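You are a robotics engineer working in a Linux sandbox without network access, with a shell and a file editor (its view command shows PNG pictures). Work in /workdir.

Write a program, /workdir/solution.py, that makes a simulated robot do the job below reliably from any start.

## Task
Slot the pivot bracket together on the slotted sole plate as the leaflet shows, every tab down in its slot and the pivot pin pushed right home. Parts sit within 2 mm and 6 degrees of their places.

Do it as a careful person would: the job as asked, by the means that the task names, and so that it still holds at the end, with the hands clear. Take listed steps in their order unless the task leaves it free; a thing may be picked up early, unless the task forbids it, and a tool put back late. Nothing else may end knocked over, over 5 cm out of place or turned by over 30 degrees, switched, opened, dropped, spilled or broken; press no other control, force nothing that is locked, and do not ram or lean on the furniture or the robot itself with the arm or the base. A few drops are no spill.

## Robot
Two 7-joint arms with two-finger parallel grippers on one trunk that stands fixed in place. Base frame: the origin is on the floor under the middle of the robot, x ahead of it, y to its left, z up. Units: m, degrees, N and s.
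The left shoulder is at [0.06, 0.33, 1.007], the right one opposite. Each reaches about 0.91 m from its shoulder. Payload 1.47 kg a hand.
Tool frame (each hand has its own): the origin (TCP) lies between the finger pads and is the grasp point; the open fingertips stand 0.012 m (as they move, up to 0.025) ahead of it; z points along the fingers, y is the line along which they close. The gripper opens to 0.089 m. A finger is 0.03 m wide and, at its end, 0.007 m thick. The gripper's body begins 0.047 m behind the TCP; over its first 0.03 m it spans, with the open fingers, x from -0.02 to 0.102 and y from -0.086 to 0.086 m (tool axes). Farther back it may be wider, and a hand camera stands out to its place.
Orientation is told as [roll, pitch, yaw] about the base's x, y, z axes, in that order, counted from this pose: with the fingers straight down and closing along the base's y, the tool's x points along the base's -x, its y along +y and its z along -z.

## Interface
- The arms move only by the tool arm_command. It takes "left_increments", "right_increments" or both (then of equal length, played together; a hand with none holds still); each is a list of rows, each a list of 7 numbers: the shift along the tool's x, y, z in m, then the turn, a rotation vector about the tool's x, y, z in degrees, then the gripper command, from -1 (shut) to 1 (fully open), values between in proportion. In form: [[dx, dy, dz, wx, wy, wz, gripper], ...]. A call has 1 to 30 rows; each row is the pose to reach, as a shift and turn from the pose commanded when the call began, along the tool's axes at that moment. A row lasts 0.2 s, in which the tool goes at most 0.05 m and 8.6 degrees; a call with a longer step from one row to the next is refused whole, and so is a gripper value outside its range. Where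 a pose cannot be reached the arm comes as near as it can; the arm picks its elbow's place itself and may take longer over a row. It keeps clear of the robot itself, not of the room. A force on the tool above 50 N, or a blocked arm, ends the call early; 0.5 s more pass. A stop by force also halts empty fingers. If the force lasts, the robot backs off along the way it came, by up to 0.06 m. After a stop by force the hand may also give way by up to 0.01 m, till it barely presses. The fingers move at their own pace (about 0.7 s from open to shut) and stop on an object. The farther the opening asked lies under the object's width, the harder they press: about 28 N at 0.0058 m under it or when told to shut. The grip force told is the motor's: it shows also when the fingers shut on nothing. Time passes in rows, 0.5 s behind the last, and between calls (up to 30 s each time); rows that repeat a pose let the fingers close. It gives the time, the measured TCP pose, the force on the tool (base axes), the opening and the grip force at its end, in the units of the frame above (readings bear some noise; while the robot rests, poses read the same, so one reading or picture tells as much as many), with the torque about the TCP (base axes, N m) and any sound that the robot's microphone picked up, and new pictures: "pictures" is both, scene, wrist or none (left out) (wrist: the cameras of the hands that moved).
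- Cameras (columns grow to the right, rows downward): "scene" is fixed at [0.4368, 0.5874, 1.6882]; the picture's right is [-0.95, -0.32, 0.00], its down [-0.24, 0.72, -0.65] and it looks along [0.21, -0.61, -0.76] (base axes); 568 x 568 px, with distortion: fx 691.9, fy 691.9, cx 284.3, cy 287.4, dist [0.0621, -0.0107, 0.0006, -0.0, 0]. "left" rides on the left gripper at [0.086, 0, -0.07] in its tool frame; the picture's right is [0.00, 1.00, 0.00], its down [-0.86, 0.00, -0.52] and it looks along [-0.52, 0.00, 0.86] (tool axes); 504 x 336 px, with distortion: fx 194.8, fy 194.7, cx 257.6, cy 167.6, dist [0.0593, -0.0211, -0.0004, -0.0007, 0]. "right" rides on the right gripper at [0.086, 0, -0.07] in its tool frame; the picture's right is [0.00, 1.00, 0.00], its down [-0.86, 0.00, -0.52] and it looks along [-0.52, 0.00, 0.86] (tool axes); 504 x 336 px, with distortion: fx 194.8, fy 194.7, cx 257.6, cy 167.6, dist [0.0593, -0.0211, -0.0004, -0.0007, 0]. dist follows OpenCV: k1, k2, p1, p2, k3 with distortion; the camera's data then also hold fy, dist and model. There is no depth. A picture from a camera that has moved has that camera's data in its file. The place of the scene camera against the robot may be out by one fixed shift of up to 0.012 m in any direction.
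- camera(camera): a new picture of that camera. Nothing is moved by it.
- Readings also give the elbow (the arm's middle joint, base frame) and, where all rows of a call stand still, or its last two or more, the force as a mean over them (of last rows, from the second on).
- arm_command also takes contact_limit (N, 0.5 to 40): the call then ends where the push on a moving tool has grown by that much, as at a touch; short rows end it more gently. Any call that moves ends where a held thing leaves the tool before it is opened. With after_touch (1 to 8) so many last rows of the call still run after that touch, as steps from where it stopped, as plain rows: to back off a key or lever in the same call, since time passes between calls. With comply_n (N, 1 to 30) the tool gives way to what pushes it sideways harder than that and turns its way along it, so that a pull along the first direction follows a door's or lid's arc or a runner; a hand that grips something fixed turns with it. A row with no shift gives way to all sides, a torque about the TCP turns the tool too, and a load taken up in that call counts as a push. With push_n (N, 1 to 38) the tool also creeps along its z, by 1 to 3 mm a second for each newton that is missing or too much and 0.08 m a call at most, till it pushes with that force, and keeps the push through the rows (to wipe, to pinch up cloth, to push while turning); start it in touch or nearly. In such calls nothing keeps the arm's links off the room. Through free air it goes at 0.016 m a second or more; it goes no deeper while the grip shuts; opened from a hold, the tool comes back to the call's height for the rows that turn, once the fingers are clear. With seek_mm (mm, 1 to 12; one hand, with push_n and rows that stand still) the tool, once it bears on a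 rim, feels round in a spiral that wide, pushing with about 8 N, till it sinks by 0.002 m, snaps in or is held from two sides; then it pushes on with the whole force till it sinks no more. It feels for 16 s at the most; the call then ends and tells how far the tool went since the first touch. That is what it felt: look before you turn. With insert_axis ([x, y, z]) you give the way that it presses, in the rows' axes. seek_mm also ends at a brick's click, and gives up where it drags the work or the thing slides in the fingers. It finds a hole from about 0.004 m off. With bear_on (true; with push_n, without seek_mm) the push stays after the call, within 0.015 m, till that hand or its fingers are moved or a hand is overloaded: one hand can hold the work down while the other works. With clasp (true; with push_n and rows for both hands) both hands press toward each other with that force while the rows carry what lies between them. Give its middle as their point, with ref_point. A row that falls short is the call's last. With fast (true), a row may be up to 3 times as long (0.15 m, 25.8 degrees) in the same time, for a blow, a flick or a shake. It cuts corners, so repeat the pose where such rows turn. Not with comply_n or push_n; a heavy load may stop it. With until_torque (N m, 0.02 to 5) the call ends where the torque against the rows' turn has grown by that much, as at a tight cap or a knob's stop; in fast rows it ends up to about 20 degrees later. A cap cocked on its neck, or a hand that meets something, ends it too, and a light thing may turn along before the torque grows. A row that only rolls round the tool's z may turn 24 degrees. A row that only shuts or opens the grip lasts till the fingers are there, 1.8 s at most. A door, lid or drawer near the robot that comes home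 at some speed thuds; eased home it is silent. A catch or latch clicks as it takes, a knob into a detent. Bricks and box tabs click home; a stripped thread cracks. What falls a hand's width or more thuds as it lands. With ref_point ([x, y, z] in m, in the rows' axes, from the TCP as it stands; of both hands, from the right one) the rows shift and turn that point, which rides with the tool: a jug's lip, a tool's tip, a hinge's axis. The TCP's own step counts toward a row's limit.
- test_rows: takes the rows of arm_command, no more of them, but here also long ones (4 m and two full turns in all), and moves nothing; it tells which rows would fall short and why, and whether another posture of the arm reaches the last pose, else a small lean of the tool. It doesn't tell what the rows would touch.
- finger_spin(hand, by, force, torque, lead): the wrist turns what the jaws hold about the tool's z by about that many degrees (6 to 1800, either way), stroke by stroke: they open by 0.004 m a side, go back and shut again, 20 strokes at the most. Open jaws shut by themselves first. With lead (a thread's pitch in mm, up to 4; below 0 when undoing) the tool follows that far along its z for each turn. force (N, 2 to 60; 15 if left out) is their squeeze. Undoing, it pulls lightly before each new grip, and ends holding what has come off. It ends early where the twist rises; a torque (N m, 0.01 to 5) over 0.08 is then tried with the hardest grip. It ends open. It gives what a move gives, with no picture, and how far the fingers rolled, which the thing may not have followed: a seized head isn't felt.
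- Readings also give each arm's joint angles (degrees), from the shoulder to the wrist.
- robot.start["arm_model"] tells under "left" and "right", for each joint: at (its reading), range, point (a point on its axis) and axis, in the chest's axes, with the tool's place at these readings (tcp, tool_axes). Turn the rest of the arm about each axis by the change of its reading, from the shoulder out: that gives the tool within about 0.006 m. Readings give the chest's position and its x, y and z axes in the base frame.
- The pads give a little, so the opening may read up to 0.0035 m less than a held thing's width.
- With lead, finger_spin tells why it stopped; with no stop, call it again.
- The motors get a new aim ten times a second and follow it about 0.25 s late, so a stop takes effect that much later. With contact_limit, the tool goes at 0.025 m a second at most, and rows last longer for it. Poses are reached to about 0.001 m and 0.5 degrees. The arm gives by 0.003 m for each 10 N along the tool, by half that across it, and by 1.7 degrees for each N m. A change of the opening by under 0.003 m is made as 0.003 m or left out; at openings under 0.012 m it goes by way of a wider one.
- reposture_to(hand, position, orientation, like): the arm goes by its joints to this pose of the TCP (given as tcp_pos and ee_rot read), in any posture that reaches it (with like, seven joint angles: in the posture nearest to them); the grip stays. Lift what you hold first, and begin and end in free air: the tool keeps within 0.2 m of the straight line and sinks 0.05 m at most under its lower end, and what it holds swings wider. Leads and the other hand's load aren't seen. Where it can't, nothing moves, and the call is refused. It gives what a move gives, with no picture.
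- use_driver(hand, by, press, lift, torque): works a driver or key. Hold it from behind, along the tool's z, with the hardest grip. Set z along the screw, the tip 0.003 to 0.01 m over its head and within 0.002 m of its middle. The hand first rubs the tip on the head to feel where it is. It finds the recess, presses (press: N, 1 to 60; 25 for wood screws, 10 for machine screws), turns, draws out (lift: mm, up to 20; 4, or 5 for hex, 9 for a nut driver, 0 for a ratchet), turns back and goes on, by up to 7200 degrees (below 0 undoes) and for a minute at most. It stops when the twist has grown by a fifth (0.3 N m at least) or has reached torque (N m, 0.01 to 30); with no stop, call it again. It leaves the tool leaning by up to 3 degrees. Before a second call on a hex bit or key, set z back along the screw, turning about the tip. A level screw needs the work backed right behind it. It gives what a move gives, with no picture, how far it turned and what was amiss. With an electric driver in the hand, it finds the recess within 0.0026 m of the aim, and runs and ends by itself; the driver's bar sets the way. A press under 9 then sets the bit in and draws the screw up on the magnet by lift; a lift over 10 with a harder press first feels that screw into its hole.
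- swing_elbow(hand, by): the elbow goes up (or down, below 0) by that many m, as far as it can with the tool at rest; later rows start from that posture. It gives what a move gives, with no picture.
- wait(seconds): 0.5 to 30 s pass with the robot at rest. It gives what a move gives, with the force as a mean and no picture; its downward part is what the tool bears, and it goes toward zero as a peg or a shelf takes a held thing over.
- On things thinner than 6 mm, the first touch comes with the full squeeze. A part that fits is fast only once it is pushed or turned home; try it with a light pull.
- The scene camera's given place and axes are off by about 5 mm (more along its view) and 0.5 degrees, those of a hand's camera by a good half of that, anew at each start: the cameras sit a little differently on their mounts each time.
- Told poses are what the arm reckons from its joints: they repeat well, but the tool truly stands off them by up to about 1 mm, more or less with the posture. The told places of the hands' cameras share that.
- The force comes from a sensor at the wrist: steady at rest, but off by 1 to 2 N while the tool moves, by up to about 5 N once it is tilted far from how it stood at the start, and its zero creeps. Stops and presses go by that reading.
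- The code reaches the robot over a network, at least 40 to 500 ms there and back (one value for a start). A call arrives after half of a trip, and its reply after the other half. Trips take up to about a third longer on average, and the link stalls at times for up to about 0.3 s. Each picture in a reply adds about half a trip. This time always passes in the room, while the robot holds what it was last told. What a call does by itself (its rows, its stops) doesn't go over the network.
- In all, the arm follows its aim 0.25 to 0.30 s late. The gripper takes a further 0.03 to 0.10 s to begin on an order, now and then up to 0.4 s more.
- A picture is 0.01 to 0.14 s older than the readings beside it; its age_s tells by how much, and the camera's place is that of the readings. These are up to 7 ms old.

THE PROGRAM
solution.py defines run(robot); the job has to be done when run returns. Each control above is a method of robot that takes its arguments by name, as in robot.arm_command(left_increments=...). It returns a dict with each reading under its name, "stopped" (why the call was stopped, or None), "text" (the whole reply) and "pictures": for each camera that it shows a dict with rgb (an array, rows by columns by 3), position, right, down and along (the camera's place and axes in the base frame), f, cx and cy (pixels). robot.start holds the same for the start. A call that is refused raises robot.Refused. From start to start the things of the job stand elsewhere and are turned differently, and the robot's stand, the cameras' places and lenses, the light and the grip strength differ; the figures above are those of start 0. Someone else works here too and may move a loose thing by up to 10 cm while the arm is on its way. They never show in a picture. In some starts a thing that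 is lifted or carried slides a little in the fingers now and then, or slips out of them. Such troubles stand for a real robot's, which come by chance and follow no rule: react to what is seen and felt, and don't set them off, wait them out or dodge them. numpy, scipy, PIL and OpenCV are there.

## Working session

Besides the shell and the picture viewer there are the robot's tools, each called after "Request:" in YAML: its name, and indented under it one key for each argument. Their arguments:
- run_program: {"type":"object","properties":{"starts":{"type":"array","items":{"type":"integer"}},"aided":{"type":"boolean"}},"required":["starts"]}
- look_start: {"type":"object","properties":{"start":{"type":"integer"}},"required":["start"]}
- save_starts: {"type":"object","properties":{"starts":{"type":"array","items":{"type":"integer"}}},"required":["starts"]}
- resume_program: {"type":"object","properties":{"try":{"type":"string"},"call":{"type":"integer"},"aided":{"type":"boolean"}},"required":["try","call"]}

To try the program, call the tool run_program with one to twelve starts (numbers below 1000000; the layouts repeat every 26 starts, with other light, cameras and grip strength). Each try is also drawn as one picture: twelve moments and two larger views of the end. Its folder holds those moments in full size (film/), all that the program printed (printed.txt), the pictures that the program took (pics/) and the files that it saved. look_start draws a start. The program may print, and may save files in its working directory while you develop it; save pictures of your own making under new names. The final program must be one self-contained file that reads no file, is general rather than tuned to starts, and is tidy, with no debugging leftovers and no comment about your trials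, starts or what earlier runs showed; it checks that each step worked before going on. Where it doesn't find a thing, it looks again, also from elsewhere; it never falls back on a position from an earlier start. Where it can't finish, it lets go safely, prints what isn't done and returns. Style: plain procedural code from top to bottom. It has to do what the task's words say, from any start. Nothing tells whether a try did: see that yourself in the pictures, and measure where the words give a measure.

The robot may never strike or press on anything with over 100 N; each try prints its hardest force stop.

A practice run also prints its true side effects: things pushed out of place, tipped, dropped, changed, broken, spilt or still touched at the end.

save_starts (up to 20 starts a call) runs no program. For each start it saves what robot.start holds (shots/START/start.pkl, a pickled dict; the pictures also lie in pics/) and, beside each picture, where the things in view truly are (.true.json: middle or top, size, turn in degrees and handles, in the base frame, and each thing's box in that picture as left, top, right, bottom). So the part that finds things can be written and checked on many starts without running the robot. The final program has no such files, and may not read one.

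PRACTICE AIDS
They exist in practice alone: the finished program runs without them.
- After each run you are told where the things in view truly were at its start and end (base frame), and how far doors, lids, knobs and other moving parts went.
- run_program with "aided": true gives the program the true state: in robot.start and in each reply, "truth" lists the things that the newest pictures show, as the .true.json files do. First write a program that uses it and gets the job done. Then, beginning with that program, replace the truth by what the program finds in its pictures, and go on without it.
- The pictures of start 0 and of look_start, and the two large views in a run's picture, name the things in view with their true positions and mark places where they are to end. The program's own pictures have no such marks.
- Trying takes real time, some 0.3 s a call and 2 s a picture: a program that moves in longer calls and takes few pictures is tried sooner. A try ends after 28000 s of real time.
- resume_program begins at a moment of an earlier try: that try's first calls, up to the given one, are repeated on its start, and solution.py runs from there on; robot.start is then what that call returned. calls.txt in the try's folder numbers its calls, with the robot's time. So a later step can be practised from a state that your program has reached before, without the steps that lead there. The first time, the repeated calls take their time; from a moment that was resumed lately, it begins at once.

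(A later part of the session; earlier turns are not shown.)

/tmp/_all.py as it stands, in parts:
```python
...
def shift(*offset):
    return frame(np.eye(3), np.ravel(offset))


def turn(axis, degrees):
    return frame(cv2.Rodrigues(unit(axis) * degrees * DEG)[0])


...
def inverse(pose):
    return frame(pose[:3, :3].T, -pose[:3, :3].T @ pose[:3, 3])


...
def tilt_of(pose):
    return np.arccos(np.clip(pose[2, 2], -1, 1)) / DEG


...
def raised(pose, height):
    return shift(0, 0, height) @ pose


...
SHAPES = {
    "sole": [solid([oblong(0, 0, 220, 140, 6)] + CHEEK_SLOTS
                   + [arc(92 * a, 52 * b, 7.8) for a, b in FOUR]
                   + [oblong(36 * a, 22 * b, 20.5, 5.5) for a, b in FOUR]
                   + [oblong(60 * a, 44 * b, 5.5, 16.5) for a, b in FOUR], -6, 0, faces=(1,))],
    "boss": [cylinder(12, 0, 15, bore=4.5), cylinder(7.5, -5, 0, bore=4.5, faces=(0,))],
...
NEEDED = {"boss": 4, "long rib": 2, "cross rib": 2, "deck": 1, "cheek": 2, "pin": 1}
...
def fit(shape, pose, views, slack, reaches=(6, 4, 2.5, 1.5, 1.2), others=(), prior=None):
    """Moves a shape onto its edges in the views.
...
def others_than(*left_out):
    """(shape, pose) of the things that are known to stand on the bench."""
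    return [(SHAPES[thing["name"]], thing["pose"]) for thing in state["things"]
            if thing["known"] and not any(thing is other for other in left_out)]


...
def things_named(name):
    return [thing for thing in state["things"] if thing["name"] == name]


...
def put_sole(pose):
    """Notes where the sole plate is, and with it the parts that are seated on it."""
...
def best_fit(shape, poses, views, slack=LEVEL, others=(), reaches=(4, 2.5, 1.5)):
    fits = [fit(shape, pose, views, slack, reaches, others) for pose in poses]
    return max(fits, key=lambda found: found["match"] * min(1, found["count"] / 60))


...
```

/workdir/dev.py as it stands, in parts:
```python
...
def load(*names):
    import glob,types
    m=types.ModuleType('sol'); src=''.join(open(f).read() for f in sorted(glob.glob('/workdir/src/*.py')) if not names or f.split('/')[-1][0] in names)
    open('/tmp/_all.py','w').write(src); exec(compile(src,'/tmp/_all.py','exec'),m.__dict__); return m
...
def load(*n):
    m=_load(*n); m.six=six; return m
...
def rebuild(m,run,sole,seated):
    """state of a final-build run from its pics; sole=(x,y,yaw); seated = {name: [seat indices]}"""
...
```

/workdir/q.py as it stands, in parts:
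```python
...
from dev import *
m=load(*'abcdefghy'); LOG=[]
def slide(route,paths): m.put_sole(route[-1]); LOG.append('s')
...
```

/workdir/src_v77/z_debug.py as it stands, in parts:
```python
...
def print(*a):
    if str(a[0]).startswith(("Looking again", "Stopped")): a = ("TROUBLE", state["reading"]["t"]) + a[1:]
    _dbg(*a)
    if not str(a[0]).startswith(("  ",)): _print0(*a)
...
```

Request:
run_program:
  starts: [374,375,376,377,378,379,380,381,382,383,384,385]

```text
start 374: the program ran to its end; ended at 975 s after 654 calls; force stops 0; side effects: none; picture: runs/077_start374/film.png
truly, at the start (base frame, m): slotted sole plate middle [0.714, -0.141, 0.743], turned -71.0 degrees; long rib middle [0.71, 0.095, 0.771], turned -90.0 degrees; sloped cross rib middle [0.61, 0.095, 0.769], turned -90.0 degrees; round-topped cheek plate middle [0.765, -0.347, 0.799], turned -90.0 degrees; long rib middle [0.76, 0.095, 0.771], turned -90.0 degrees; sloped cross rib middle [0.66, 0.095, 0.769], turned -90.0 degrees; round-topped cheek plate middle [0.765, -0.433, 0.799], turned -90.0 degrees; narrow deck plate middle [0.67, -0.39, 0.765], turned -90.0 degrees; threaded weld boss middle [0.877, 0.073, 0.75], turned 32.0 degrees; threaded weld boss middle [0.555, -0.21, 0.75], turned 69.0 degrees; threaded weld boss middle [0.557, 0.155, 0.75], turned -48.0 degrees; threaded weld boss middle [0.572, -0.272, 0.75], turned -100.0 degrees; pivot pin middle [0.584, -0.39, 0.764], turned 0.0 degrees; blue stop pin middle [0.587, 0.304, 0.768], turned -90.0 degrees; blue stop pin middle [0.643, 0.304, 0.768], turned -90.0 degrees
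truly, at the end (base frame, m): slotted sole plate middle [0.678, -0.143, 0.743], turned -52.0 degrees; long rib middle [0.661, -0.157, 0.766], turned -51.0 degrees; sloped cross rib middle [0.716, -0.19, 0.764], turned -142.0 degrees; round-topped cheek plate middle [0.667, -0.128, 0.795], turned 38.0 degrees; long rib middle [0.696, -0.129, 0.766], turned -52.0 degrees; sloped cross rib middle [0.641, -0.096, 0.764], turned -142.0 degrees; round-topped cheek plate middle [0.691, -0.159, 0.795], turned 38.0 degrees; narrow deck plate middle [0.679, -0.143, 0.789], turned -52.0 degrees; threaded weld boss middle [0.581, -0.103, 0.751], turned -34.0 degrees; threaded weld boss middle [0.776, -0.182, 0.751], turned 19.0 degrees; threaded weld boss middle [0.662, -0.038, 0.751], turned -70.0 degrees; pivot pin middle [0.679, -0.143, 0.821], turned -142.0 degrees; blue stop pin middle [0.587, 0.36, 0.768], turned -90.0 degrees; blue stop pin middle [0.587, 0.304, 0.768], turned -90.0 degrees; blue stop pin middle [0.643, 0.36, 0.768], turned -90.0 degrees; blue stop pin middle [0.643, 0.416, 0.768], turned -90.0 degrees
Looking again: a part slipped out of the fingers
The bracket is together.

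start 375: the program ran to its end; ended at 1209 s after 729 calls; force stops 0; side effects: none; picture: runs/077_start375/film.png
truly, at the start (base frame, m): slotted sole plate middle [0.728, -0.058, 0.743], turned -73.0 degrees; long rib middle [0.71, 0.195, 0.771], turned -90.0 degrees; sloped cross rib middle [0.61, 0.195, 0.769], turned -90.0 degrees; round-topped cheek plate middle [0.765, -0.247, 0.799], turned -90.0 degrees; long rib middle [0.76, 0.195, 0.771], turned -90.0 degrees; sloped cross rib middle [0.66, 0.195, 0.769], turned -90.0 degrees; round-topped cheek plate middle [0.765, -0.333, 0.799], turned -90.0 degrees; narrow deck plate middle [0.67, -0.29, 0.765], turned -90.0 degrees; threaded weld boss middle [0.725, 0.305, 0.75], turned -107.0 degrees; threaded weld boss middle [0.554, -0.093, 0.75], turned -62.0 degrees; threaded weld boss middle [0.564, -0.205, 0.75], turned 36.0 degrees; threaded weld boss middle [0.596, -0.411, 0.75], turned 116.0 degrees; pivot pin middle [0.584, -0.29, 0.764], turned 0.0 degrees; blue stop pin middle [0.587, 0.404, 0.768], turned -90.0 degrees
truly, at the end (base frame, m): slotted sole plate middle [0.652, -0.03, 0.743], turned -93.0 degrees; long rib middle [0.629, -0.029, 0.766], turned -92.0 degrees; sloped cross rib middle [0.649, -0.09, 0.763], turned -2.0 degrees; round-topped cheek plate middle [0.653, -0.009, 0.795], turned 177.0 degrees; long rib middle [0.674, -0.031, 0.766], turned -92.0 degrees; sloped cross rib middle [0.654, 0.03, 0.763], turned -3.0 degrees; round-topped cheek plate middle [0.651, -0.049, 0.795], turned -3.0 degrees; narrow deck plate middle [0.652, -0.029, 0.789], turned -92.0 degrees; threaded weld boss middle [0.708, 0.059, 0.751], turned -153.0 degrees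; threaded weld boss middle [0.604, 0.064, 0.751], turned -20.0 degrees; threaded weld boss middle [0.7, -0.124, 0.751], turned 145.0 degrees; pivot pin middle [0.652, -0.029, 0.821], turned -3.0 degrees; blue stop pin middle [0.643, 0.404, 0.768], turned -90.0 degrees; short frame tube middle [0.76, 0.401, 0.752], turned 0.0 degrees
Looking again: a part slipped out of the fingers
Looking again: a part slipped out of the fingers
The bracket is together.

start 376: the program ran to its end; ended at 805 s after 572 calls; force stops 0; side effects: none; picture: runs/077_start376/film.png
truly, at the start (base frame, m): slotted sole plate middle [0.706, -0.028, 0.743], turned -107.0 degrees; long rib middle [0.71, 0.195, 0.771], turned -90.0 degrees; sloped cross rib middle [0.61, 0.195, 0.769], turned -90.0 degrees; round-topped cheek plate middle [0.765, -0.247, 0.799], turned -90.0 degrees; long rib middle [0.76, 0.195, 0.771], turned -90.0 degrees; sloped cross rib middle [0.66, 0.195, 0.769], turned -90.0 degrees; round-topped cheek plate middle [0.765, -0.333, 0.799], turned -90.0 degrees; narrow deck plate middle [0.67, -0.29, 0.765], turned -90.0 degrees; threaded weld boss middle [0.851, 0.026, 0.75], turned -90.0 degrees; threaded weld boss middle [0.567, 0.225, 0.75], turned 13.0 degrees; threaded weld boss middle [0.546, 0.044, 0.75], turned 4.0 degrees; threaded weld boss middle [0.616, -0.183, 0.75], turned 82.0 degrees; pivot pin middle [0.584, -0.29, 0.764], turned 0.0 degrees; blue stop pin middle [0.587, 0.516, 0.768], turned -90.0 degrees; orange star knob middle [0.57, 0.585, 0.754], turned 0.0 degrees; blue stop pin middle [0.587, 0.46, 0.768], turned -90.0 degrees
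truly, at the end (base frame, m): slotted sole plate middle [0.63, -0.028, 0.743], turned -108.0 degrees; long rib middle [0.609, -0.021, 0.766], turned -108.0 degrees; sloped cross rib middle [0.612, -0.085, 0.763], turned -18.0 degrees; round-topped cheek plate middle [0.637, -0.008, 0.795], turned 162.0 degrees; long rib middle [0.652, -0.035, 0.766], turned -108.0 degrees; sloped cross rib middle [0.649, 0.029, 0.764], turned -18.0 degrees; round-topped cheek plate middle [0.624, -0.046, 0.795], turned -18.0 degrees; narrow deck plate middle [0.63, -0.027, 0.789], turned -108.0 degrees; threaded weld boss middle [0.707, 0.044, 0.751], turned -48.0 degrees; threaded weld boss middle [0.608, 0.076, 0.751], turned -48.0 degrees; threaded weld boss middle [0.553, -0.1, 0.751], turned 14.0 degrees; threaded weld boss middle [0.652, -0.132, 0.751], turned 82.0 degrees; pivot pin middle [0.63, -0.027, 0.821], turned -18.0 degrees; blue stop pin middle [0.587, 0.404, 0.768], turned -90.0 degrees; blue stop pin middle [0.643, 0.404, 0.768], turned -90.0 degrees; short frame tube middle [0.76, 0.401, 0.752], turned 0.0 degrees
The bracket is together.

start 377: the program ran to its end; ended at 1093 s after 640 calls; force stops 0; side effects: none; picture: runs/077_start377/film.png
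truly, at the start (base frame, m): slotted sole plate middle [0.7, -0.047, 0.743], turned -86.0 degrees; long rib middle [0.71, 0.195, 0.771], turned -90.0 degrees; sloped cross rib middle [0.61, 0.195, 0.769], turned -90.0 degrees; round-topped cheek plate middle [0.765, -0.247, 0.799], turned -90.0 degrees; long rib middle [0.76, 0.195, 0.771], turned -90.0 degrees; sloped cross rib middle [0.66, 0.195, 0.769], turned -90.0 degrees; round-topped cheek plate middle [0.765, -0.333, 0.799], turned -90.0 degrees; narrow deck plate middle [0.67, -0.29, 0.765], turned -90.0 degrees; threaded weld boss middle [0.588, -0.024, 0.75], turned 139.0 degrees; threaded weld boss middle [0.804, 0.117, 0.75], turned 143.0 degrees; threaded weld boss middle [0.572, -0.163, 0.75], turned -124.0 degrees; threaded weld boss middle [0.562, 0.082, 0.75], turned 78.0 degrees; pivot pin middle [0.584, -0.29, 0.764], turned 0.0 degrees; orange star knob middle [0.57, 0.585, 0.754], turned 0.0 degrees; blue stop pin middle [0.587, 0.516, 0.768], turned -90.0 degrees; red spacer block middle [0.575, 0.684, 0.75], turned -90.0 degrees
truly, at the end (base frame, m): slotted sole plate middle [0.643, -0.02, 0.743], turned -107.0 degrees; long rib middle [0.621, -0.014, 0.766], turned -107.0 degrees; sloped cross rib middle [0.625, -0.078, 0.764], turned -17.0 degrees; round-topped cheek plate middle [0.649, 0.0, 0.795], turned 163.0 degrees; long rib middle [0.664, -0.027, 0.766], turned -107.0 degrees; sloped cross rib middle [0.66, 0.037, 0.764], turned -17.0 degrees; round-topped cheek plate middle [0.637, -0.039, 0.795], turned -17.0 degrees; narrow deck plate middle [0.643, -0.02, 0.789], turned -107.0 degrees; threaded weld boss middle [0.619, 0.083, 0.751], turned 80.0 degrees; threaded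 weld boss middle [0.719, 0.053, 0.751], turned 160.0 degrees; threaded weld boss middle [0.666, -0.124, 0.751], turned -123.0 degrees; threaded weld boss middle [0.566, -0.093, 0.751], turned 63.0 degrees; pivot pin middle [0.643, -0.02, 0.821], turned -17.0 degrees; blue stop pin middle [0.587, 0.404, 0.768], turned -90.0 degrees; blue stop pin middle [0.587, 0.46, 0.768], turned -90.0 degrees; blue stop pin middle [0.643, 0.404, 0.768], turned -90.0 degrees
Looking again: the boss is not where it was
The bracket is together.

start 378: the program ran to its end; ended at 1072 s after 664 calls; force stops 0; side effects: none; picture: runs/077_start378/film.png
truly, at the start (base frame, m): slotted sole plate middle [0.741, -0.087, 0.743], turned -150.0 degrees; long rib middle [0.71, 0.145, 0.771], turned -90.0 degrees; sloped cross rib middle [0.61, 0.145, 0.769], turned -90.0 degrees; round-topped cheek plate middle [0.765, -0.297, 0.799], turned -90.0 degrees; long rib middle [0.76, 0.145, 0.771], turned -90.0 degrees; sloped cross rib middle [0.66, 0.145, 0.769], turned -90.0 degrees; round-topped cheek plate middle [0.765, -0.383, 0.799], turned -90.0 degrees; narrow deck plate middle [0.67, -0.34, 0.765], turned -90.0 degrees; threaded weld boss middle [0.547, 0.135, 0.75], turned 37.0 degrees; threaded weld boss middle [0.548, -0.043, 0.75], turned 159.0 degrees; threaded weld boss middle [0.586, -0.235, 0.75], turned -95.0 degrees; threaded weld boss middle [0.578, -0.192, 0.75], turned 85.0 degrees; pivot pin middle [0.584, -0.34, 0.764], turned 0.0 degrees; blue stop pin middle [0.587, 0.354, 0.768], turned -90.0 degrees; blue stop pin middle [0.643, 0.354, 0.768], turned -90.0 degrees
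truly, at the end (base frame, m): slotted sole plate middle [0.644, -0.06, 0.743], turned -171.0 degrees; long rib middle [0.641, -0.037, 0.766], turned 9.0 degrees; sloped cross rib middle [0.703, -0.05, 0.764], turned -81.0 degrees; round-topped cheek plate middle [0.665, -0.057, 0.795], turned -81.0 degrees; long rib middle [0.648, -0.082, 0.766], turned 9.0 degrees; sloped cross rib middle [0.585, -0.069, 0.764], turned -81.0 degrees; round-topped cheek plate middle [0.625, -0.063, 0.795], turned 99.0 degrees; narrow deck plate middle [0.645, -0.06, 0.789], turned 9.0 degrees; threaded weld boss middle [0.545, -0.023, 0.751], turned 14.0 degrees; threaded weld boss middle [0.726, 0.006, 0.751], turned 128.0 degrees; threaded weld boss middle [0.561, -0.126, 0.751], turned 7.0 degrees; threaded weld boss middle [0.743, -0.096, 0.751], turned 137.0 degrees; pivot pin middle [0.645, -0.06, 0.821], turned -81.0 degrees; blue stop pin middle [0.587, 0.354, 0.768], turned -90.0 degrees; blue stop pin middle [0.643, 0.354, 0.768], turned -90.0 degrees; blue stop pin middle [0.643, 0.41, 0.768], turned -90.0 degrees
Looking again: the boss is not where it was
The bracket is together.

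start 379: the program ran to its end; ended at 1143 s after 737 calls; force stops 0; side effects: none; picture: runs/077_start379/film.png
truly, at the start (base frame, m): slotted sole plate middle [0.686, -0.065, 0.743], turned -106.0 degrees; long rib middle [0.71, 0.195, 0.771], turned -90.0 degrees; sloped cross rib middle [0.61, 0.195, 0.769], turned -90.0 degrees; round-topped cheek plate middle [0.765, -0.247, 0.799], turned -90.0 degrees; long rib middle [0.76, 0.195, 0.771], turned -90.0 degrees; sloped cross rib middle [0.66, 0.195, 0.769], turned -90.0 degrees; round-topped cheek plate middle [0.765, -0.333, 0.799], turned -90.0 degrees; narrow deck plate middle [0.67, -0.29, 0.765], turned -90.0 degrees; threaded weld boss middle [0.826, -0.152, 0.75], turned 133.0 degrees; threaded weld boss middle [0.547, 0.027, 0.75], turned 161.0 degrees; threaded weld boss middle [0.528, -0.216, 0.75], turned -32.0 degrees; threaded weld boss middle [0.644, -0.412, 0.75], turned -44.0 degrees; pivot pin middle [0.584, -0.29, 0.764], turned 0.0 degrees; blue stop pin middle [0.587, 0.516, 0.768], turned -90.0 degrees; blue stop pin middle [0.587, 0.46, 0.768], turned -90.0 degrees; orange star knob middle [0.57, 0.585, 0.754], turned 0.0 degrees
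truly, at the end (base frame, m): slotted sole plate middle [0.629, -0.039, 0.743], turned -106.0 degrees; long rib middle [0.608, -0.032, 0.766], turned -106.0 degrees; sloped cross rib middle [0.612, -0.096, 0.764], turned -17.0 degrees; round-topped cheek plate middle [0.635, -0.019, 0.795], turned 164.0 degrees; long rib middle [0.651, -0.045, 0.766], turned -106.0 degrees; sloped cross rib middle [0.646, 0.019, 0.764], turned -16.0 degrees; round-topped cheek plate middle [0.624, -0.057, 0.795], turned -17.0 degrees; narrow deck plate middle [0.629, -0.038, 0.789], turned -106.0 degrees; threaded weld boss middle [0.705, 0.034, 0.751], turned 176.0 degrees; threaded weld boss middle [0.606, 0.064, 0.751], turned 131.0 degrees; threaded weld boss middle [0.553, -0.113, 0.751], turned -47.0 degrees; threaded weld boss middle [0.653, -0.142, 0.751], turned -15.0 degrees; pivot pin middle [0.63, -0.039, 0.821], turned -16.0 degrees; blue stop pin middle [0.643, 0.404, 0.768], turned -90.0 degrees; short frame tube middle [0.76, 0.401, 0.752], turned 0.0 degrees
Looking again: a part slipped out of the fingers
The bracket is together.

start 380: the program ran to its end; ended at 895 s after 623 calls; force stops 0; side effects: none; picture: runs/077_start380/film.png
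truly, at the start (base frame, m): slotted sole plate middle [0.712, -0.048, 0.743], turned -96.0 degrees; long rib middle [0.71, 0.195, 0.771], turned -90.0 degrees; sloped cross rib middle [0.61, 0.195, 0.769], turned -90.0 degrees; round-topped cheek plate middle [0.765, -0.247, 0.799], turned -90.0 degrees; long rib middle [0.76, 0.195, 0.771], turned -90.0 degrees; sloped cross rib middle [0.66, 0.195, 0.769], turned -90.0 degrees; round-topped cheek plate middle [0.765, -0.333, 0.799], turned -90.0 degrees; narrow deck plate middle [0.67, -0.29, 0.765], turned -90.0 degrees; threaded weld boss middle [0.551, 0.01, 0.75], turned -37.0 degrees; threaded weld boss middle [0.596, 0.077, 0.75], turned 7.0 degrees; threaded weld boss middle [0.823, -0.157, 0.75], turned 102.0 degrees; threaded weld boss middle [0.547, -0.079, 0.75], turned -30.0 degrees; pivot pin middle [0.584, -0.29, 0.764], turned 0.0 degrees; blue stop pin middle [0.587, 0.404, 0.768], turned -90.0 degrees; blue stop pin middle [0.643, 0.404, 0.768], turned -90.0 degrees
truly, at the end (base frame, m): slotted sole plate middle [0.656, -0.02, 0.743], turned -96.0 degrees; long rib middle [0.633, -0.018, 0.766], turned -96.0 degrees; sloped cross rib middle [0.65, -0.08, 0.763], turned -6.0 degrees; round-topped cheek plate middle [0.658, 0.001, 0.795], turned 174.0 degrees; long rib middle [0.678, -0.022, 0.766], turned -96.0 degrees; sloped cross rib middle [0.662, 0.04, 0.763], turned -6.0 degrees; round-topped cheek plate middle [0.654, -0.039, 0.795], turned -6.0 degrees; narrow deck plate middle [0.656, -0.019, 0.789], turned -96.0 degrees; threaded weld boss middle [0.716, 0.067, 0.751], turned -30.0 degrees; threaded weld boss middle [0.613, 0.077, 0.751], turned -10.0 degrees; threaded weld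 boss middle [0.699, -0.116, 0.751], turned 65.0 degrees; threaded weld boss middle [0.595, -0.107, 0.751], turned -21.0 degrees; pivot pin middle [0.656, -0.019, 0.821], turned -6.0 degrees
The bracket is together.

start 381: the program ran to its end; ended at 1076 s after 631 calls; force stops 0; side effects: none; picture: runs/077_start381/film.png
truly, at the start (base frame, m): slotted sole plate middle [0.713, -0.06, 0.743], turned -92.0 degrees; long rib middle [0.71, 0.195, 0.771], turned -90.0 degrees; sloped cross rib middle [0.61, 0.195, 0.769], turned -90.0 degrees; round-topped cheek plate middle [0.765, -0.247, 0.799], turned -90.0 degrees; long rib middle [0.76, 0.195, 0.771], turned -90.0 degrees; sloped cross rib middle [0.66, 0.195, 0.769], turned -90.0 degrees; round-topped cheek plate middle [0.765, -0.333, 0.799], turned -90.0 degrees; narrow deck plate middle [0.67, -0.29, 0.765], turned -90.0 degrees; threaded weld boss middle [0.651, 0.3, 0.75], turned 152.0 degrees; threaded weld boss middle [0.861, 0.002, 0.75], turned -86.0 degrees; threaded weld boss middle [0.6, -0.187, 0.75], turned 68.0 degrees; threaded weld boss middle [0.587, -0.133, 0.75], turned -112.0 degrees; pivot pin middle [0.584, -0.29, 0.764], turned 0.0 degrees; orange star knob middle [0.57, 0.585, 0.754], turned 0.0 degrees; blue stop pin middle [0.587, 0.516, 0.768], turned -90.0 degrees; red spacer block middle [0.575, 0.684, 0.75], turned -90.0 degrees
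truly, at the end (base frame, m): slotted sole plate middle [0.637, -0.032, 0.743], turned -92.0 degrees; long rib middle [0.615, -0.031, 0.766], turned -92.0 degrees; sloped cross rib middle [0.635, -0.092, 0.764], turned -2.0 degrees; round-topped cheek plate middle [0.638, -0.011, 0.795], turned 178.0 degrees; long rib middle [0.66, -0.032, 0.766], turned -92.0 degrees; sloped cross rib middle [0.639, 0.028, 0.763], turned -2.0 degrees; round-topped cheek plate middle [0.637, -0.051, 0.795], turned -2.0 degrees; narrow deck plate middle [0.637, -0.031, 0.789], turned -92.0 degrees; threaded weld boss middle [0.588, 0.062, 0.751], turned 105.0 degrees; threaded weld boss middle [0.692, 0.059, 0.751], turned -121.0 degrees; threaded weld boss middle [0.687, -0.125, 0.751], turned 64.0 degrees; threaded weld boss middle [0.582, -0.122, 0.751], turned -94.0 degrees; pivot pin middle [0.637, -0.031, 0.821], turned -2.0 degrees; blue stop pin middle [0.587, 0.404, 0.768], turned -90.0 degrees; blue stop pin middle [0.587, 0.46, 0.768], turned -90.0 degrees; blue stop pin middle [0.643, 0.404, 0.768], turned -90.0 degrees
The bracket is together.

start 382: the program ran to its end; ended at 1046 s after 610 calls; force stops 0; side effects: none; picture: runs/077_start382/film.png
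truly, at the start (base frame, m): slotted sole plate middle [0.7, -0.016, 0.743], turned -91.0 degrees; long rib middle [0.71, 0.195, 0.771], turned -90.0 degrees; sloped cross rib middle [0.61, 0.195, 0.769], turned -90.0 degrees; round-topped cheek plate middle [0.765, -0.247, 0.799], turned -90.0 degrees; long rib middle [0.76, 0.195, 0.771], turned -90.0 degrees; sloped cross rib middle [0.66, 0.195, 0.769], turned -90.0 degrees; round-topped cheek plate middle [0.765, -0.333, 0.799], turned -90.0 degrees; narrow deck plate middle [0.67, -0.29, 0.765], turned -90.0 degrees; threaded weld boss middle [0.558, 0.162, 0.75], turned -43.0 degrees; threaded weld boss middle [0.583, -0.07, 0.75], turned 179.0 degrees; threaded weld boss middle [0.815, -0.166, 0.75], turned 11.0 degrees; threaded weld boss middle [0.817, -0.33, 0.75], turned 44.0 degrees; pivot pin middle [0.584, -0.29, 0.764], turned 0.0 degrees
truly, at the end (base frame, m): slotted sole plate middle [0.645, -0.016, 0.743], turned -91.0 degrees; long rib middle [0.622, -0.015, 0.766], turned -91.0 degrees; sloped cross rib middle [0.644, -0.076, 0.763], turned -1.0 degrees; round-topped cheek plate middle [0.645, 0.005, 0.795], turned 179.0 degrees; long rib middle [0.667, -0.016, 0.766], turned -91.0 degrees; sloped cross rib middle [0.645, 0.044, 0.764], turned -1.0 degrees; round-topped cheek plate middle [0.645, -0.035, 0.795], turned -1.0 degrees; narrow deck plate middle [0.645, -0.015, 0.789], turned -91.0 degrees; threaded weld boss middle [0.594, 0.076, 0.751], turned -72.0 degrees; threaded weld boss middle [0.698, 0.075, 0.751], turned 24.0 degrees; threaded weld boss middle [0.696, -0.109, 0.751], turned 73.0 degrees; pivot pin middle [0.645, -0.016, 0.821], turned -1.0 degrees; blue stop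 pin middle [0.643, 0.404, 0.768], turned -90.0 degrees; short frame tube middle [0.76, 0.401, 0.752], turned 0.0 degrees
The bracket is together.

start 383: the program ran to its end; ended at 826 s after 590 calls; force stops 0; side effects: none; picture: runs/077_start383/film.png
truly, at the start (base frame, m): slotted sole plate middle [0.697, -0.044, 0.743], turned 99.0 degrees; long rib middle [0.71, 0.195, 0.771], turned -90.0 degrees; sloped cross rib middle [0.61, 0.195, 0.769], turned -90.0 degrees; round-topped cheek plate middle [0.765, -0.247, 0.799], turned -90.0 degrees; long rib middle [0.76, 0.195, 0.771], turned -90.0 degrees; sloped cross rib middle [0.66, 0.195, 0.769], turned -90.0 degrees; round-topped cheek plate middle [0.765, -0.333, 0.799], turned -90.0 degrees; narrow deck plate middle [0.67, -0.29, 0.765], turned -90.0 degrees; threaded weld boss middle [0.827, 0.24, 0.75], turned -128.0 degrees; threaded weld boss middle [0.729, -0.279, 0.75], turned -145.0 degrees; threaded weld boss middle [0.546, 0.19, 0.75], turned -122.0 degrees; threaded weld boss middle [0.565, -0.032, 0.75], turned -126.0 degrees; pivot pin middle [0.584, -0.29, 0.764], turned 0.0 degrees; blue stop pin middle [0.587, 0.404, 0.768], turned -90.0 degrees; blue stop pin middle [0.643, 0.404, 0.768], turned -90.0 degrees
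truly, at the end (base frame, m): slotted sole plate middle [0.641, -0.016, 0.743], turned 100.0 degrees; long rib middle [0.618, -0.019, 0.766], turned -80.0 degrees; sloped cross rib middle [0.63, 0.043, 0.763], turned 10.0 degrees; round-topped cheek plate middle [0.637, 0.005, 0.795], turned -170.0 degrees; long rib middle [0.663, -0.012, 0.766], turned -80.0 degrees; sloped cross rib middle [0.65, -0.075, 0.764], turned 10.0 degrees; round-topped cheek plate middle [0.644, -0.035, 0.795], turned 10.0 degrees; narrow deck plate middle [0.64, -0.015, 0.789], turned -80.0 degrees; threaded weld boss middle [0.677, 0.084, 0.751], turned -122.0 degrees; threaded weld boss middle [0.707, -0.098, 0.751], turned -119.0 degrees; threaded weld boss middle [0.574, 0.066, 0.751], turned -157.0 degrees; threaded weld boss middle [0.605, -0.116, 0.751], turned -103.0 degrees; pivot pin middle [0.64, -0.016, 0.821], turned 10.0 degrees; blue stop pin middle [0.643, 0.404, 0.768], turned -90.0 degrees; short frame tube middle [0.76, 0.401, 0.752], turned 0.0 degrees; short frame tube middle [0.76, 0.463, 0.752], turned 0.0 degrees
The bracket is together.

start 384: the program ran to its end; ended at 1326 s after 759 calls; force stops 0; side effects: none; picture: runs/077_start384/film.png
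truly, at the start (base frame, m): slotted sole plate middle [0.715, -0.028, 0.743], turned -84.0 degrees; long rib middle [0.71, 0.195, 0.771], turned -90.0 degrees; sloped cross rib middle [0.61, 0.195, 0.769], turned -90.0 degrees; round-topped cheek plate middle [0.765, -0.247, 0.799], turned -90.0 degrees; long rib middle [0.76, 0.195, 0.771], turned -90.0 degrees; sloped cross rib middle [0.66, 0.195, 0.769], turned -90.0 degrees; round-topped cheek plate middle [0.765, -0.333, 0.799], turned -90.0 degrees; narrow deck plate middle [0.67, -0.29, 0.765], turned -90.0 degrees; threaded weld boss middle [0.538, 0.089, 0.75], turned 170.0 degrees; threaded weld boss middle [0.588, 0.073, 0.75], turned 180.0 degrees; threaded weld boss middle [0.842, -0.103, 0.75], turned -170.0 degrees; threaded weld boss middle [0.555, -0.101, 0.75], turned 14.0 degrees; pivot pin middle [0.584, -0.29, 0.764], turned 0.0 degrees
truly, at the end (base frame, m): slotted sole plate middle [0.639, -0.029, 0.743], turned -105.0 degrees; long rib middle [0.617, -0.024, 0.766], turned -104.0 degrees; sloped cross rib middle [0.624, -0.088, 0.764], turned -15.0 degrees; round-topped cheek plate middle [0.644, -0.009, 0.795], turned 165.0 degrees; long rib middle [0.661, -0.035, 0.766], turned -104.0 degrees; sloped cross rib middle [0.654, 0.029, 0.764], turned -15.0 degrees; round-topped cheek plate middle [0.634, -0.048, 0.795], turned -14.0 degrees; narrow deck plate middle [0.639, -0.029, 0.789], turned -105.0 degrees; threaded weld boss middle [0.612, 0.073, 0.751], turned 139.0 degrees; threaded weld boss middle [0.566, -0.106, 0.751], turned 82.0 degrees; threaded weld boss middle [0.712, 0.047, 0.751], turned -126.0 degrees; threaded weld boss middle [0.666, -0.132, 0.751], turned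 1.0 degrees; pivot pin middle [0.639, -0.029, 0.821], turned -14.0 degrees; short frame tube middle [0.76, 0.401, 0.752], turned 0.0 degrees
Looking again: a part slipped out of the fingers
Looking again: the fingers missed the boss
The bracket is together.

start 385: the program ran to its end; ended at 765 s after 573 calls; force stops 0; side effects: none; picture: runs/077_start385/film.png
truly, at the start (base frame, m): slotted sole plate middle [0.654, -0.064, 0.743], turned 10.0 degrees; long rib middle [0.71, 0.195, 0.771], turned -90.0 degrees; sloped cross rib middle [0.61, 0.195, 0.769], turned -90.0 degrees; round-topped cheek plate middle [0.765, -0.247, 0.799], turned -90.0 degrees; long rib middle [0.76, 0.195, 0.771], turned -90.0 degrees; sloped cross rib middle [0.66, 0.195, 0.769], turned -90.0 degrees; round-topped cheek plate middle [0.765, -0.333, 0.799], turned -90.0 degrees; narrow deck plate middle [0.67, -0.29, 0.765], turned -90.0 degrees; threaded weld boss middle [0.839, -0.216, 0.75], turned 10.0 degrees; threaded weld boss middle [0.697, 0.083, 0.75], turned -176.0 degrees; threaded weld boss middle [0.832, -0.074, 0.75], turned 35.0 degrees; threaded weld boss middle [0.604, 0.077, 0.75], turned -3.0 degrees; pivot pin middle [0.584, -0.29, 0.764], turned 0.0 degrees; blue stop pin middle [0.587, 0.516, 0.768], turned -90.0 degrees; blue stop pin middle [0.587, 0.46, 0.768], turned -90.0 degrees; orange star knob middle [0.57, 0.585, 0.754], turned 0.0 degrees
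truly, at the end (base frame, m): slotted sole plate middle [0.637, -0.036, 0.743], turned 10.0 degrees; long rib middle [0.641, -0.058, 0.766], turned 10.0 degrees; sloped cross rib middle [0.578, -0.047, 0.763], turned -80.0 degrees; round-topped cheek plate middle [0.657, -0.032, 0.795], turned -80.0 degrees; long rib middle [0.633, -0.013, 0.766], turned 10.0 degrees; sloped cross rib middle [0.696, -0.025, 0.764], turned -80.0 degrees; round-topped cheek plate middle [0.618, -0.039, 0.795], turned 100.0 degrees; narrow deck plate middle [0.638, -0.035, 0.789], turned -170.0 degrees; threaded weld boss middle [0.736, -0.07, 0.751], turned 33.0 degrees; threaded weld boss middle [0.537, -0.001, 0.751], turned 122.0 degrees; threaded weld boss middle [0.718, 0.033, 0.751], turned 11.0 degrees; threaded weld boss middle [0.556, -0.103, 0.751], turned 22.0 degrees; pivot pin middle [0.638, -0.035, 0.821], turned -80.0 degrees; blue stop pin middle [0.587, 0.404, 0.768], turned -90.0 degrees; blue stop pin middle [0.587, 0.46, 0.768], turned -90.0 degrees; blue stop pin middle [0.643, 0.404, 0.768], turned -90.0 degrees
The bracket is together.
```

```bash
cd /workdir && export OMP_NUM_THREADS=1; cmp solution.py v/solution_077.py && echo same; cat endpic.py; for n in 374 375 382; do ls runs/077_start$n/pics | wc -l; done; python3 endpic.py 077_start374 077_start375 077_start382
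```

```text
same
"""last close views of runs: python3 endpic.py 049_start200 ..."""
import sys,glob,cv2,numpy as np
rows=[]
for r in sys.argv[1:]:
    P=sorted(glob.glob(f'runs/{r}/pics/*.png'),key=lambda p:int(p.split('/')[-1].split('_')[0]))
    ims=[cv2.resize(cv2.imread(p)[10:250,92:412],None,fx=1.4,fy=1.4,interpolation=cv2.INTER_CUBIC) for p in (P[-6],P[-3],P[-1])]
    cv2.putText(ims[0],r[4:],(4,20),0,.6,(0,255,255),2); rows.append(np.hstack(ims))
cv2.imwrite('v/a.png',np.vstack(rows))
194
230
138
```

View /workdir/v/a.png

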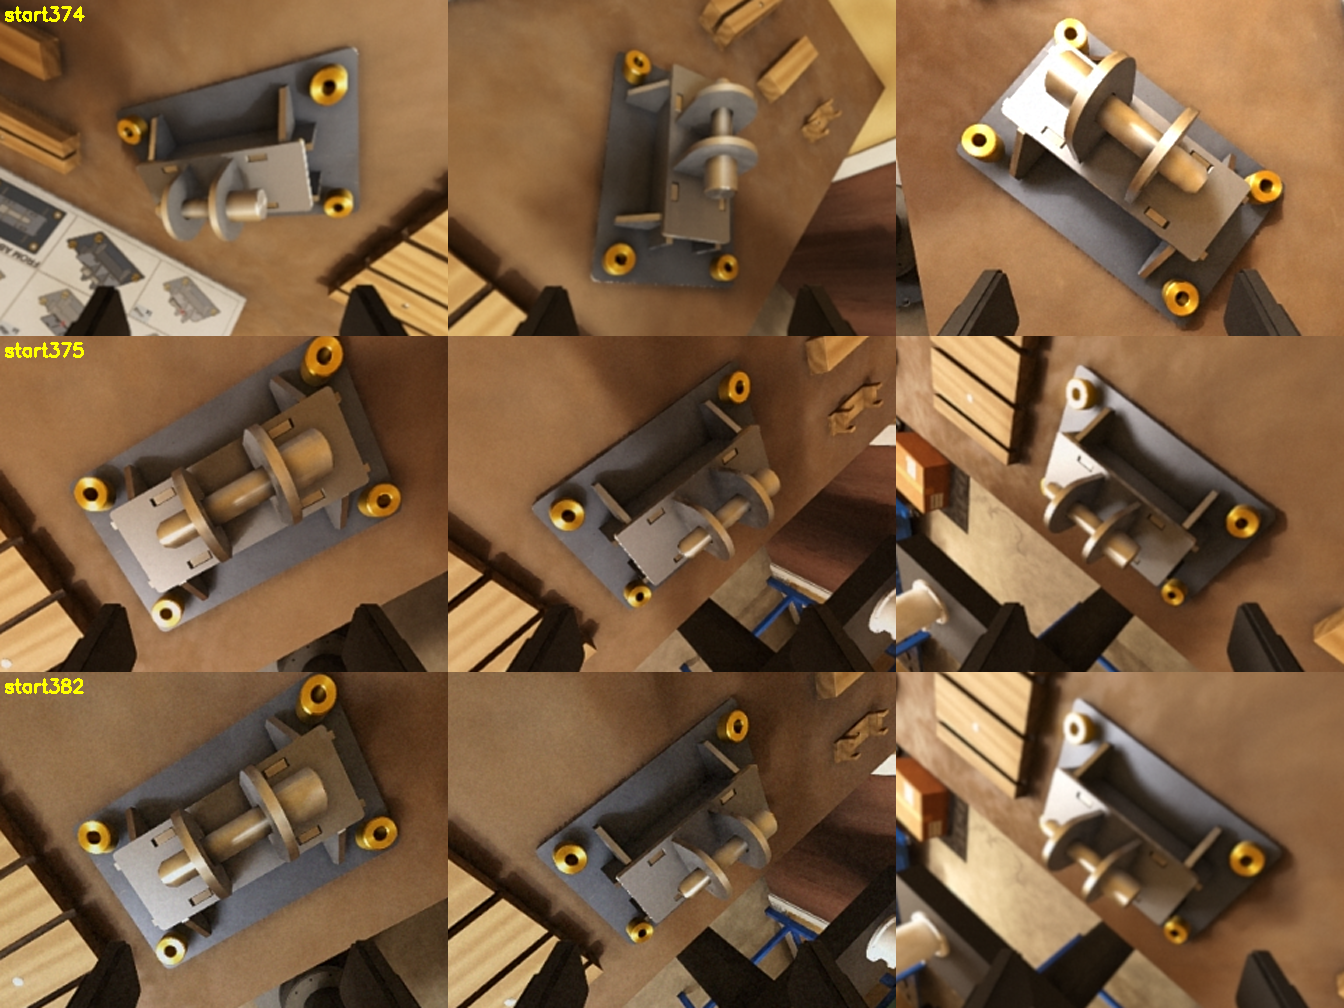

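```bash
cd /workdir && export OMP_NUM_THREADS=1; cat > endboss.py <<'E'
"""python3 endboss.py RUN x y yaw ... : measured offset (mm) and tilt of each boss in the last six views"""
from dev import *
import sys
m=load(*'abcdefghy'); A=sys.argv[1:]
for run,x,y,a in zip(A[::4],A[1::4],A[2::4],A[3::4]):
    V=rebuild(m,run,(float(x),float(y),float(a)),{n:range(c) for n,c in m.NEEDED.items()})[-6:]
    s=m.things_named('sole')[0]; m.put_sole(m.fit(m.SHAPES['sole'],s['pose'],V,(3,3,2,0,0,2),(4,2.5,1.5),m.others_than(s))['pose']); out=[]
    for b in m.things_named('boss'):
        up=m.shift(0,0,.005); S=[b['pose']]+[m.raised(b['pose'],.002)@up@m.turn(m.Z,k)@m.turn(m.Y,20)@m.inverse(up) for k in range(0,360,60)]
        f=m.best_fit(m.SHAPES['boss'],S,V,(3,3,3,10,10,0),m.others_than(b),(3,2,1.5,1.2,1.2))
        out.append('%s off %s tilt %.0f'%(b['pose'][:2,3],((f['pose']@up-b['pose']@up)[:3,3]*1e3).round(1),m.tilt_of(f['pose'])))
    print(run,' | '.join(out))
E
python3 endboss.py 077_start374 .678 -.143 -52 077_start375 .652 -.03 -93 077_start382 .645 -.016 -91
```

```text
077_start374 [ 0.78 -0.18] off [ 0.5 -0.6 -1.6] tilt 1 | [ 0.66 -0.04] off [-0.4  0.2 -2. ] tilt 0 | [ 0.58 -0.1 ] off [-0.4 -0.5 -2.4] tilt 1 | [ 0.69 -0.25] off [ 0.1 -0.4 -1.8] tilt 2
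077_start375 [ 0.7  -0.12] off [ 0.  -0.2 -0.5] tilt 2 | [0.71 0.06] off [-0.2 -0.3 -0.7] tilt 1 | [0.6  0.06] off [-0.2  0.  -0.4] tilt 1 | [ 0.6  -0.12] off [-0.7  0.2 -0.8] tilt 2
077_start382 [ 0.7  -0.11] off [-0.5 -0.7 -0.6] tilt 2 | [0.7  0.08] off [-0.5  0.2 -1.4] tilt 1 | [0.59 0.08] off [-0.5  0.2 -0.8] tilt 1 | [ 0.59 -0.11] off [-0.2  0.1 -0.4] tilt 1
```

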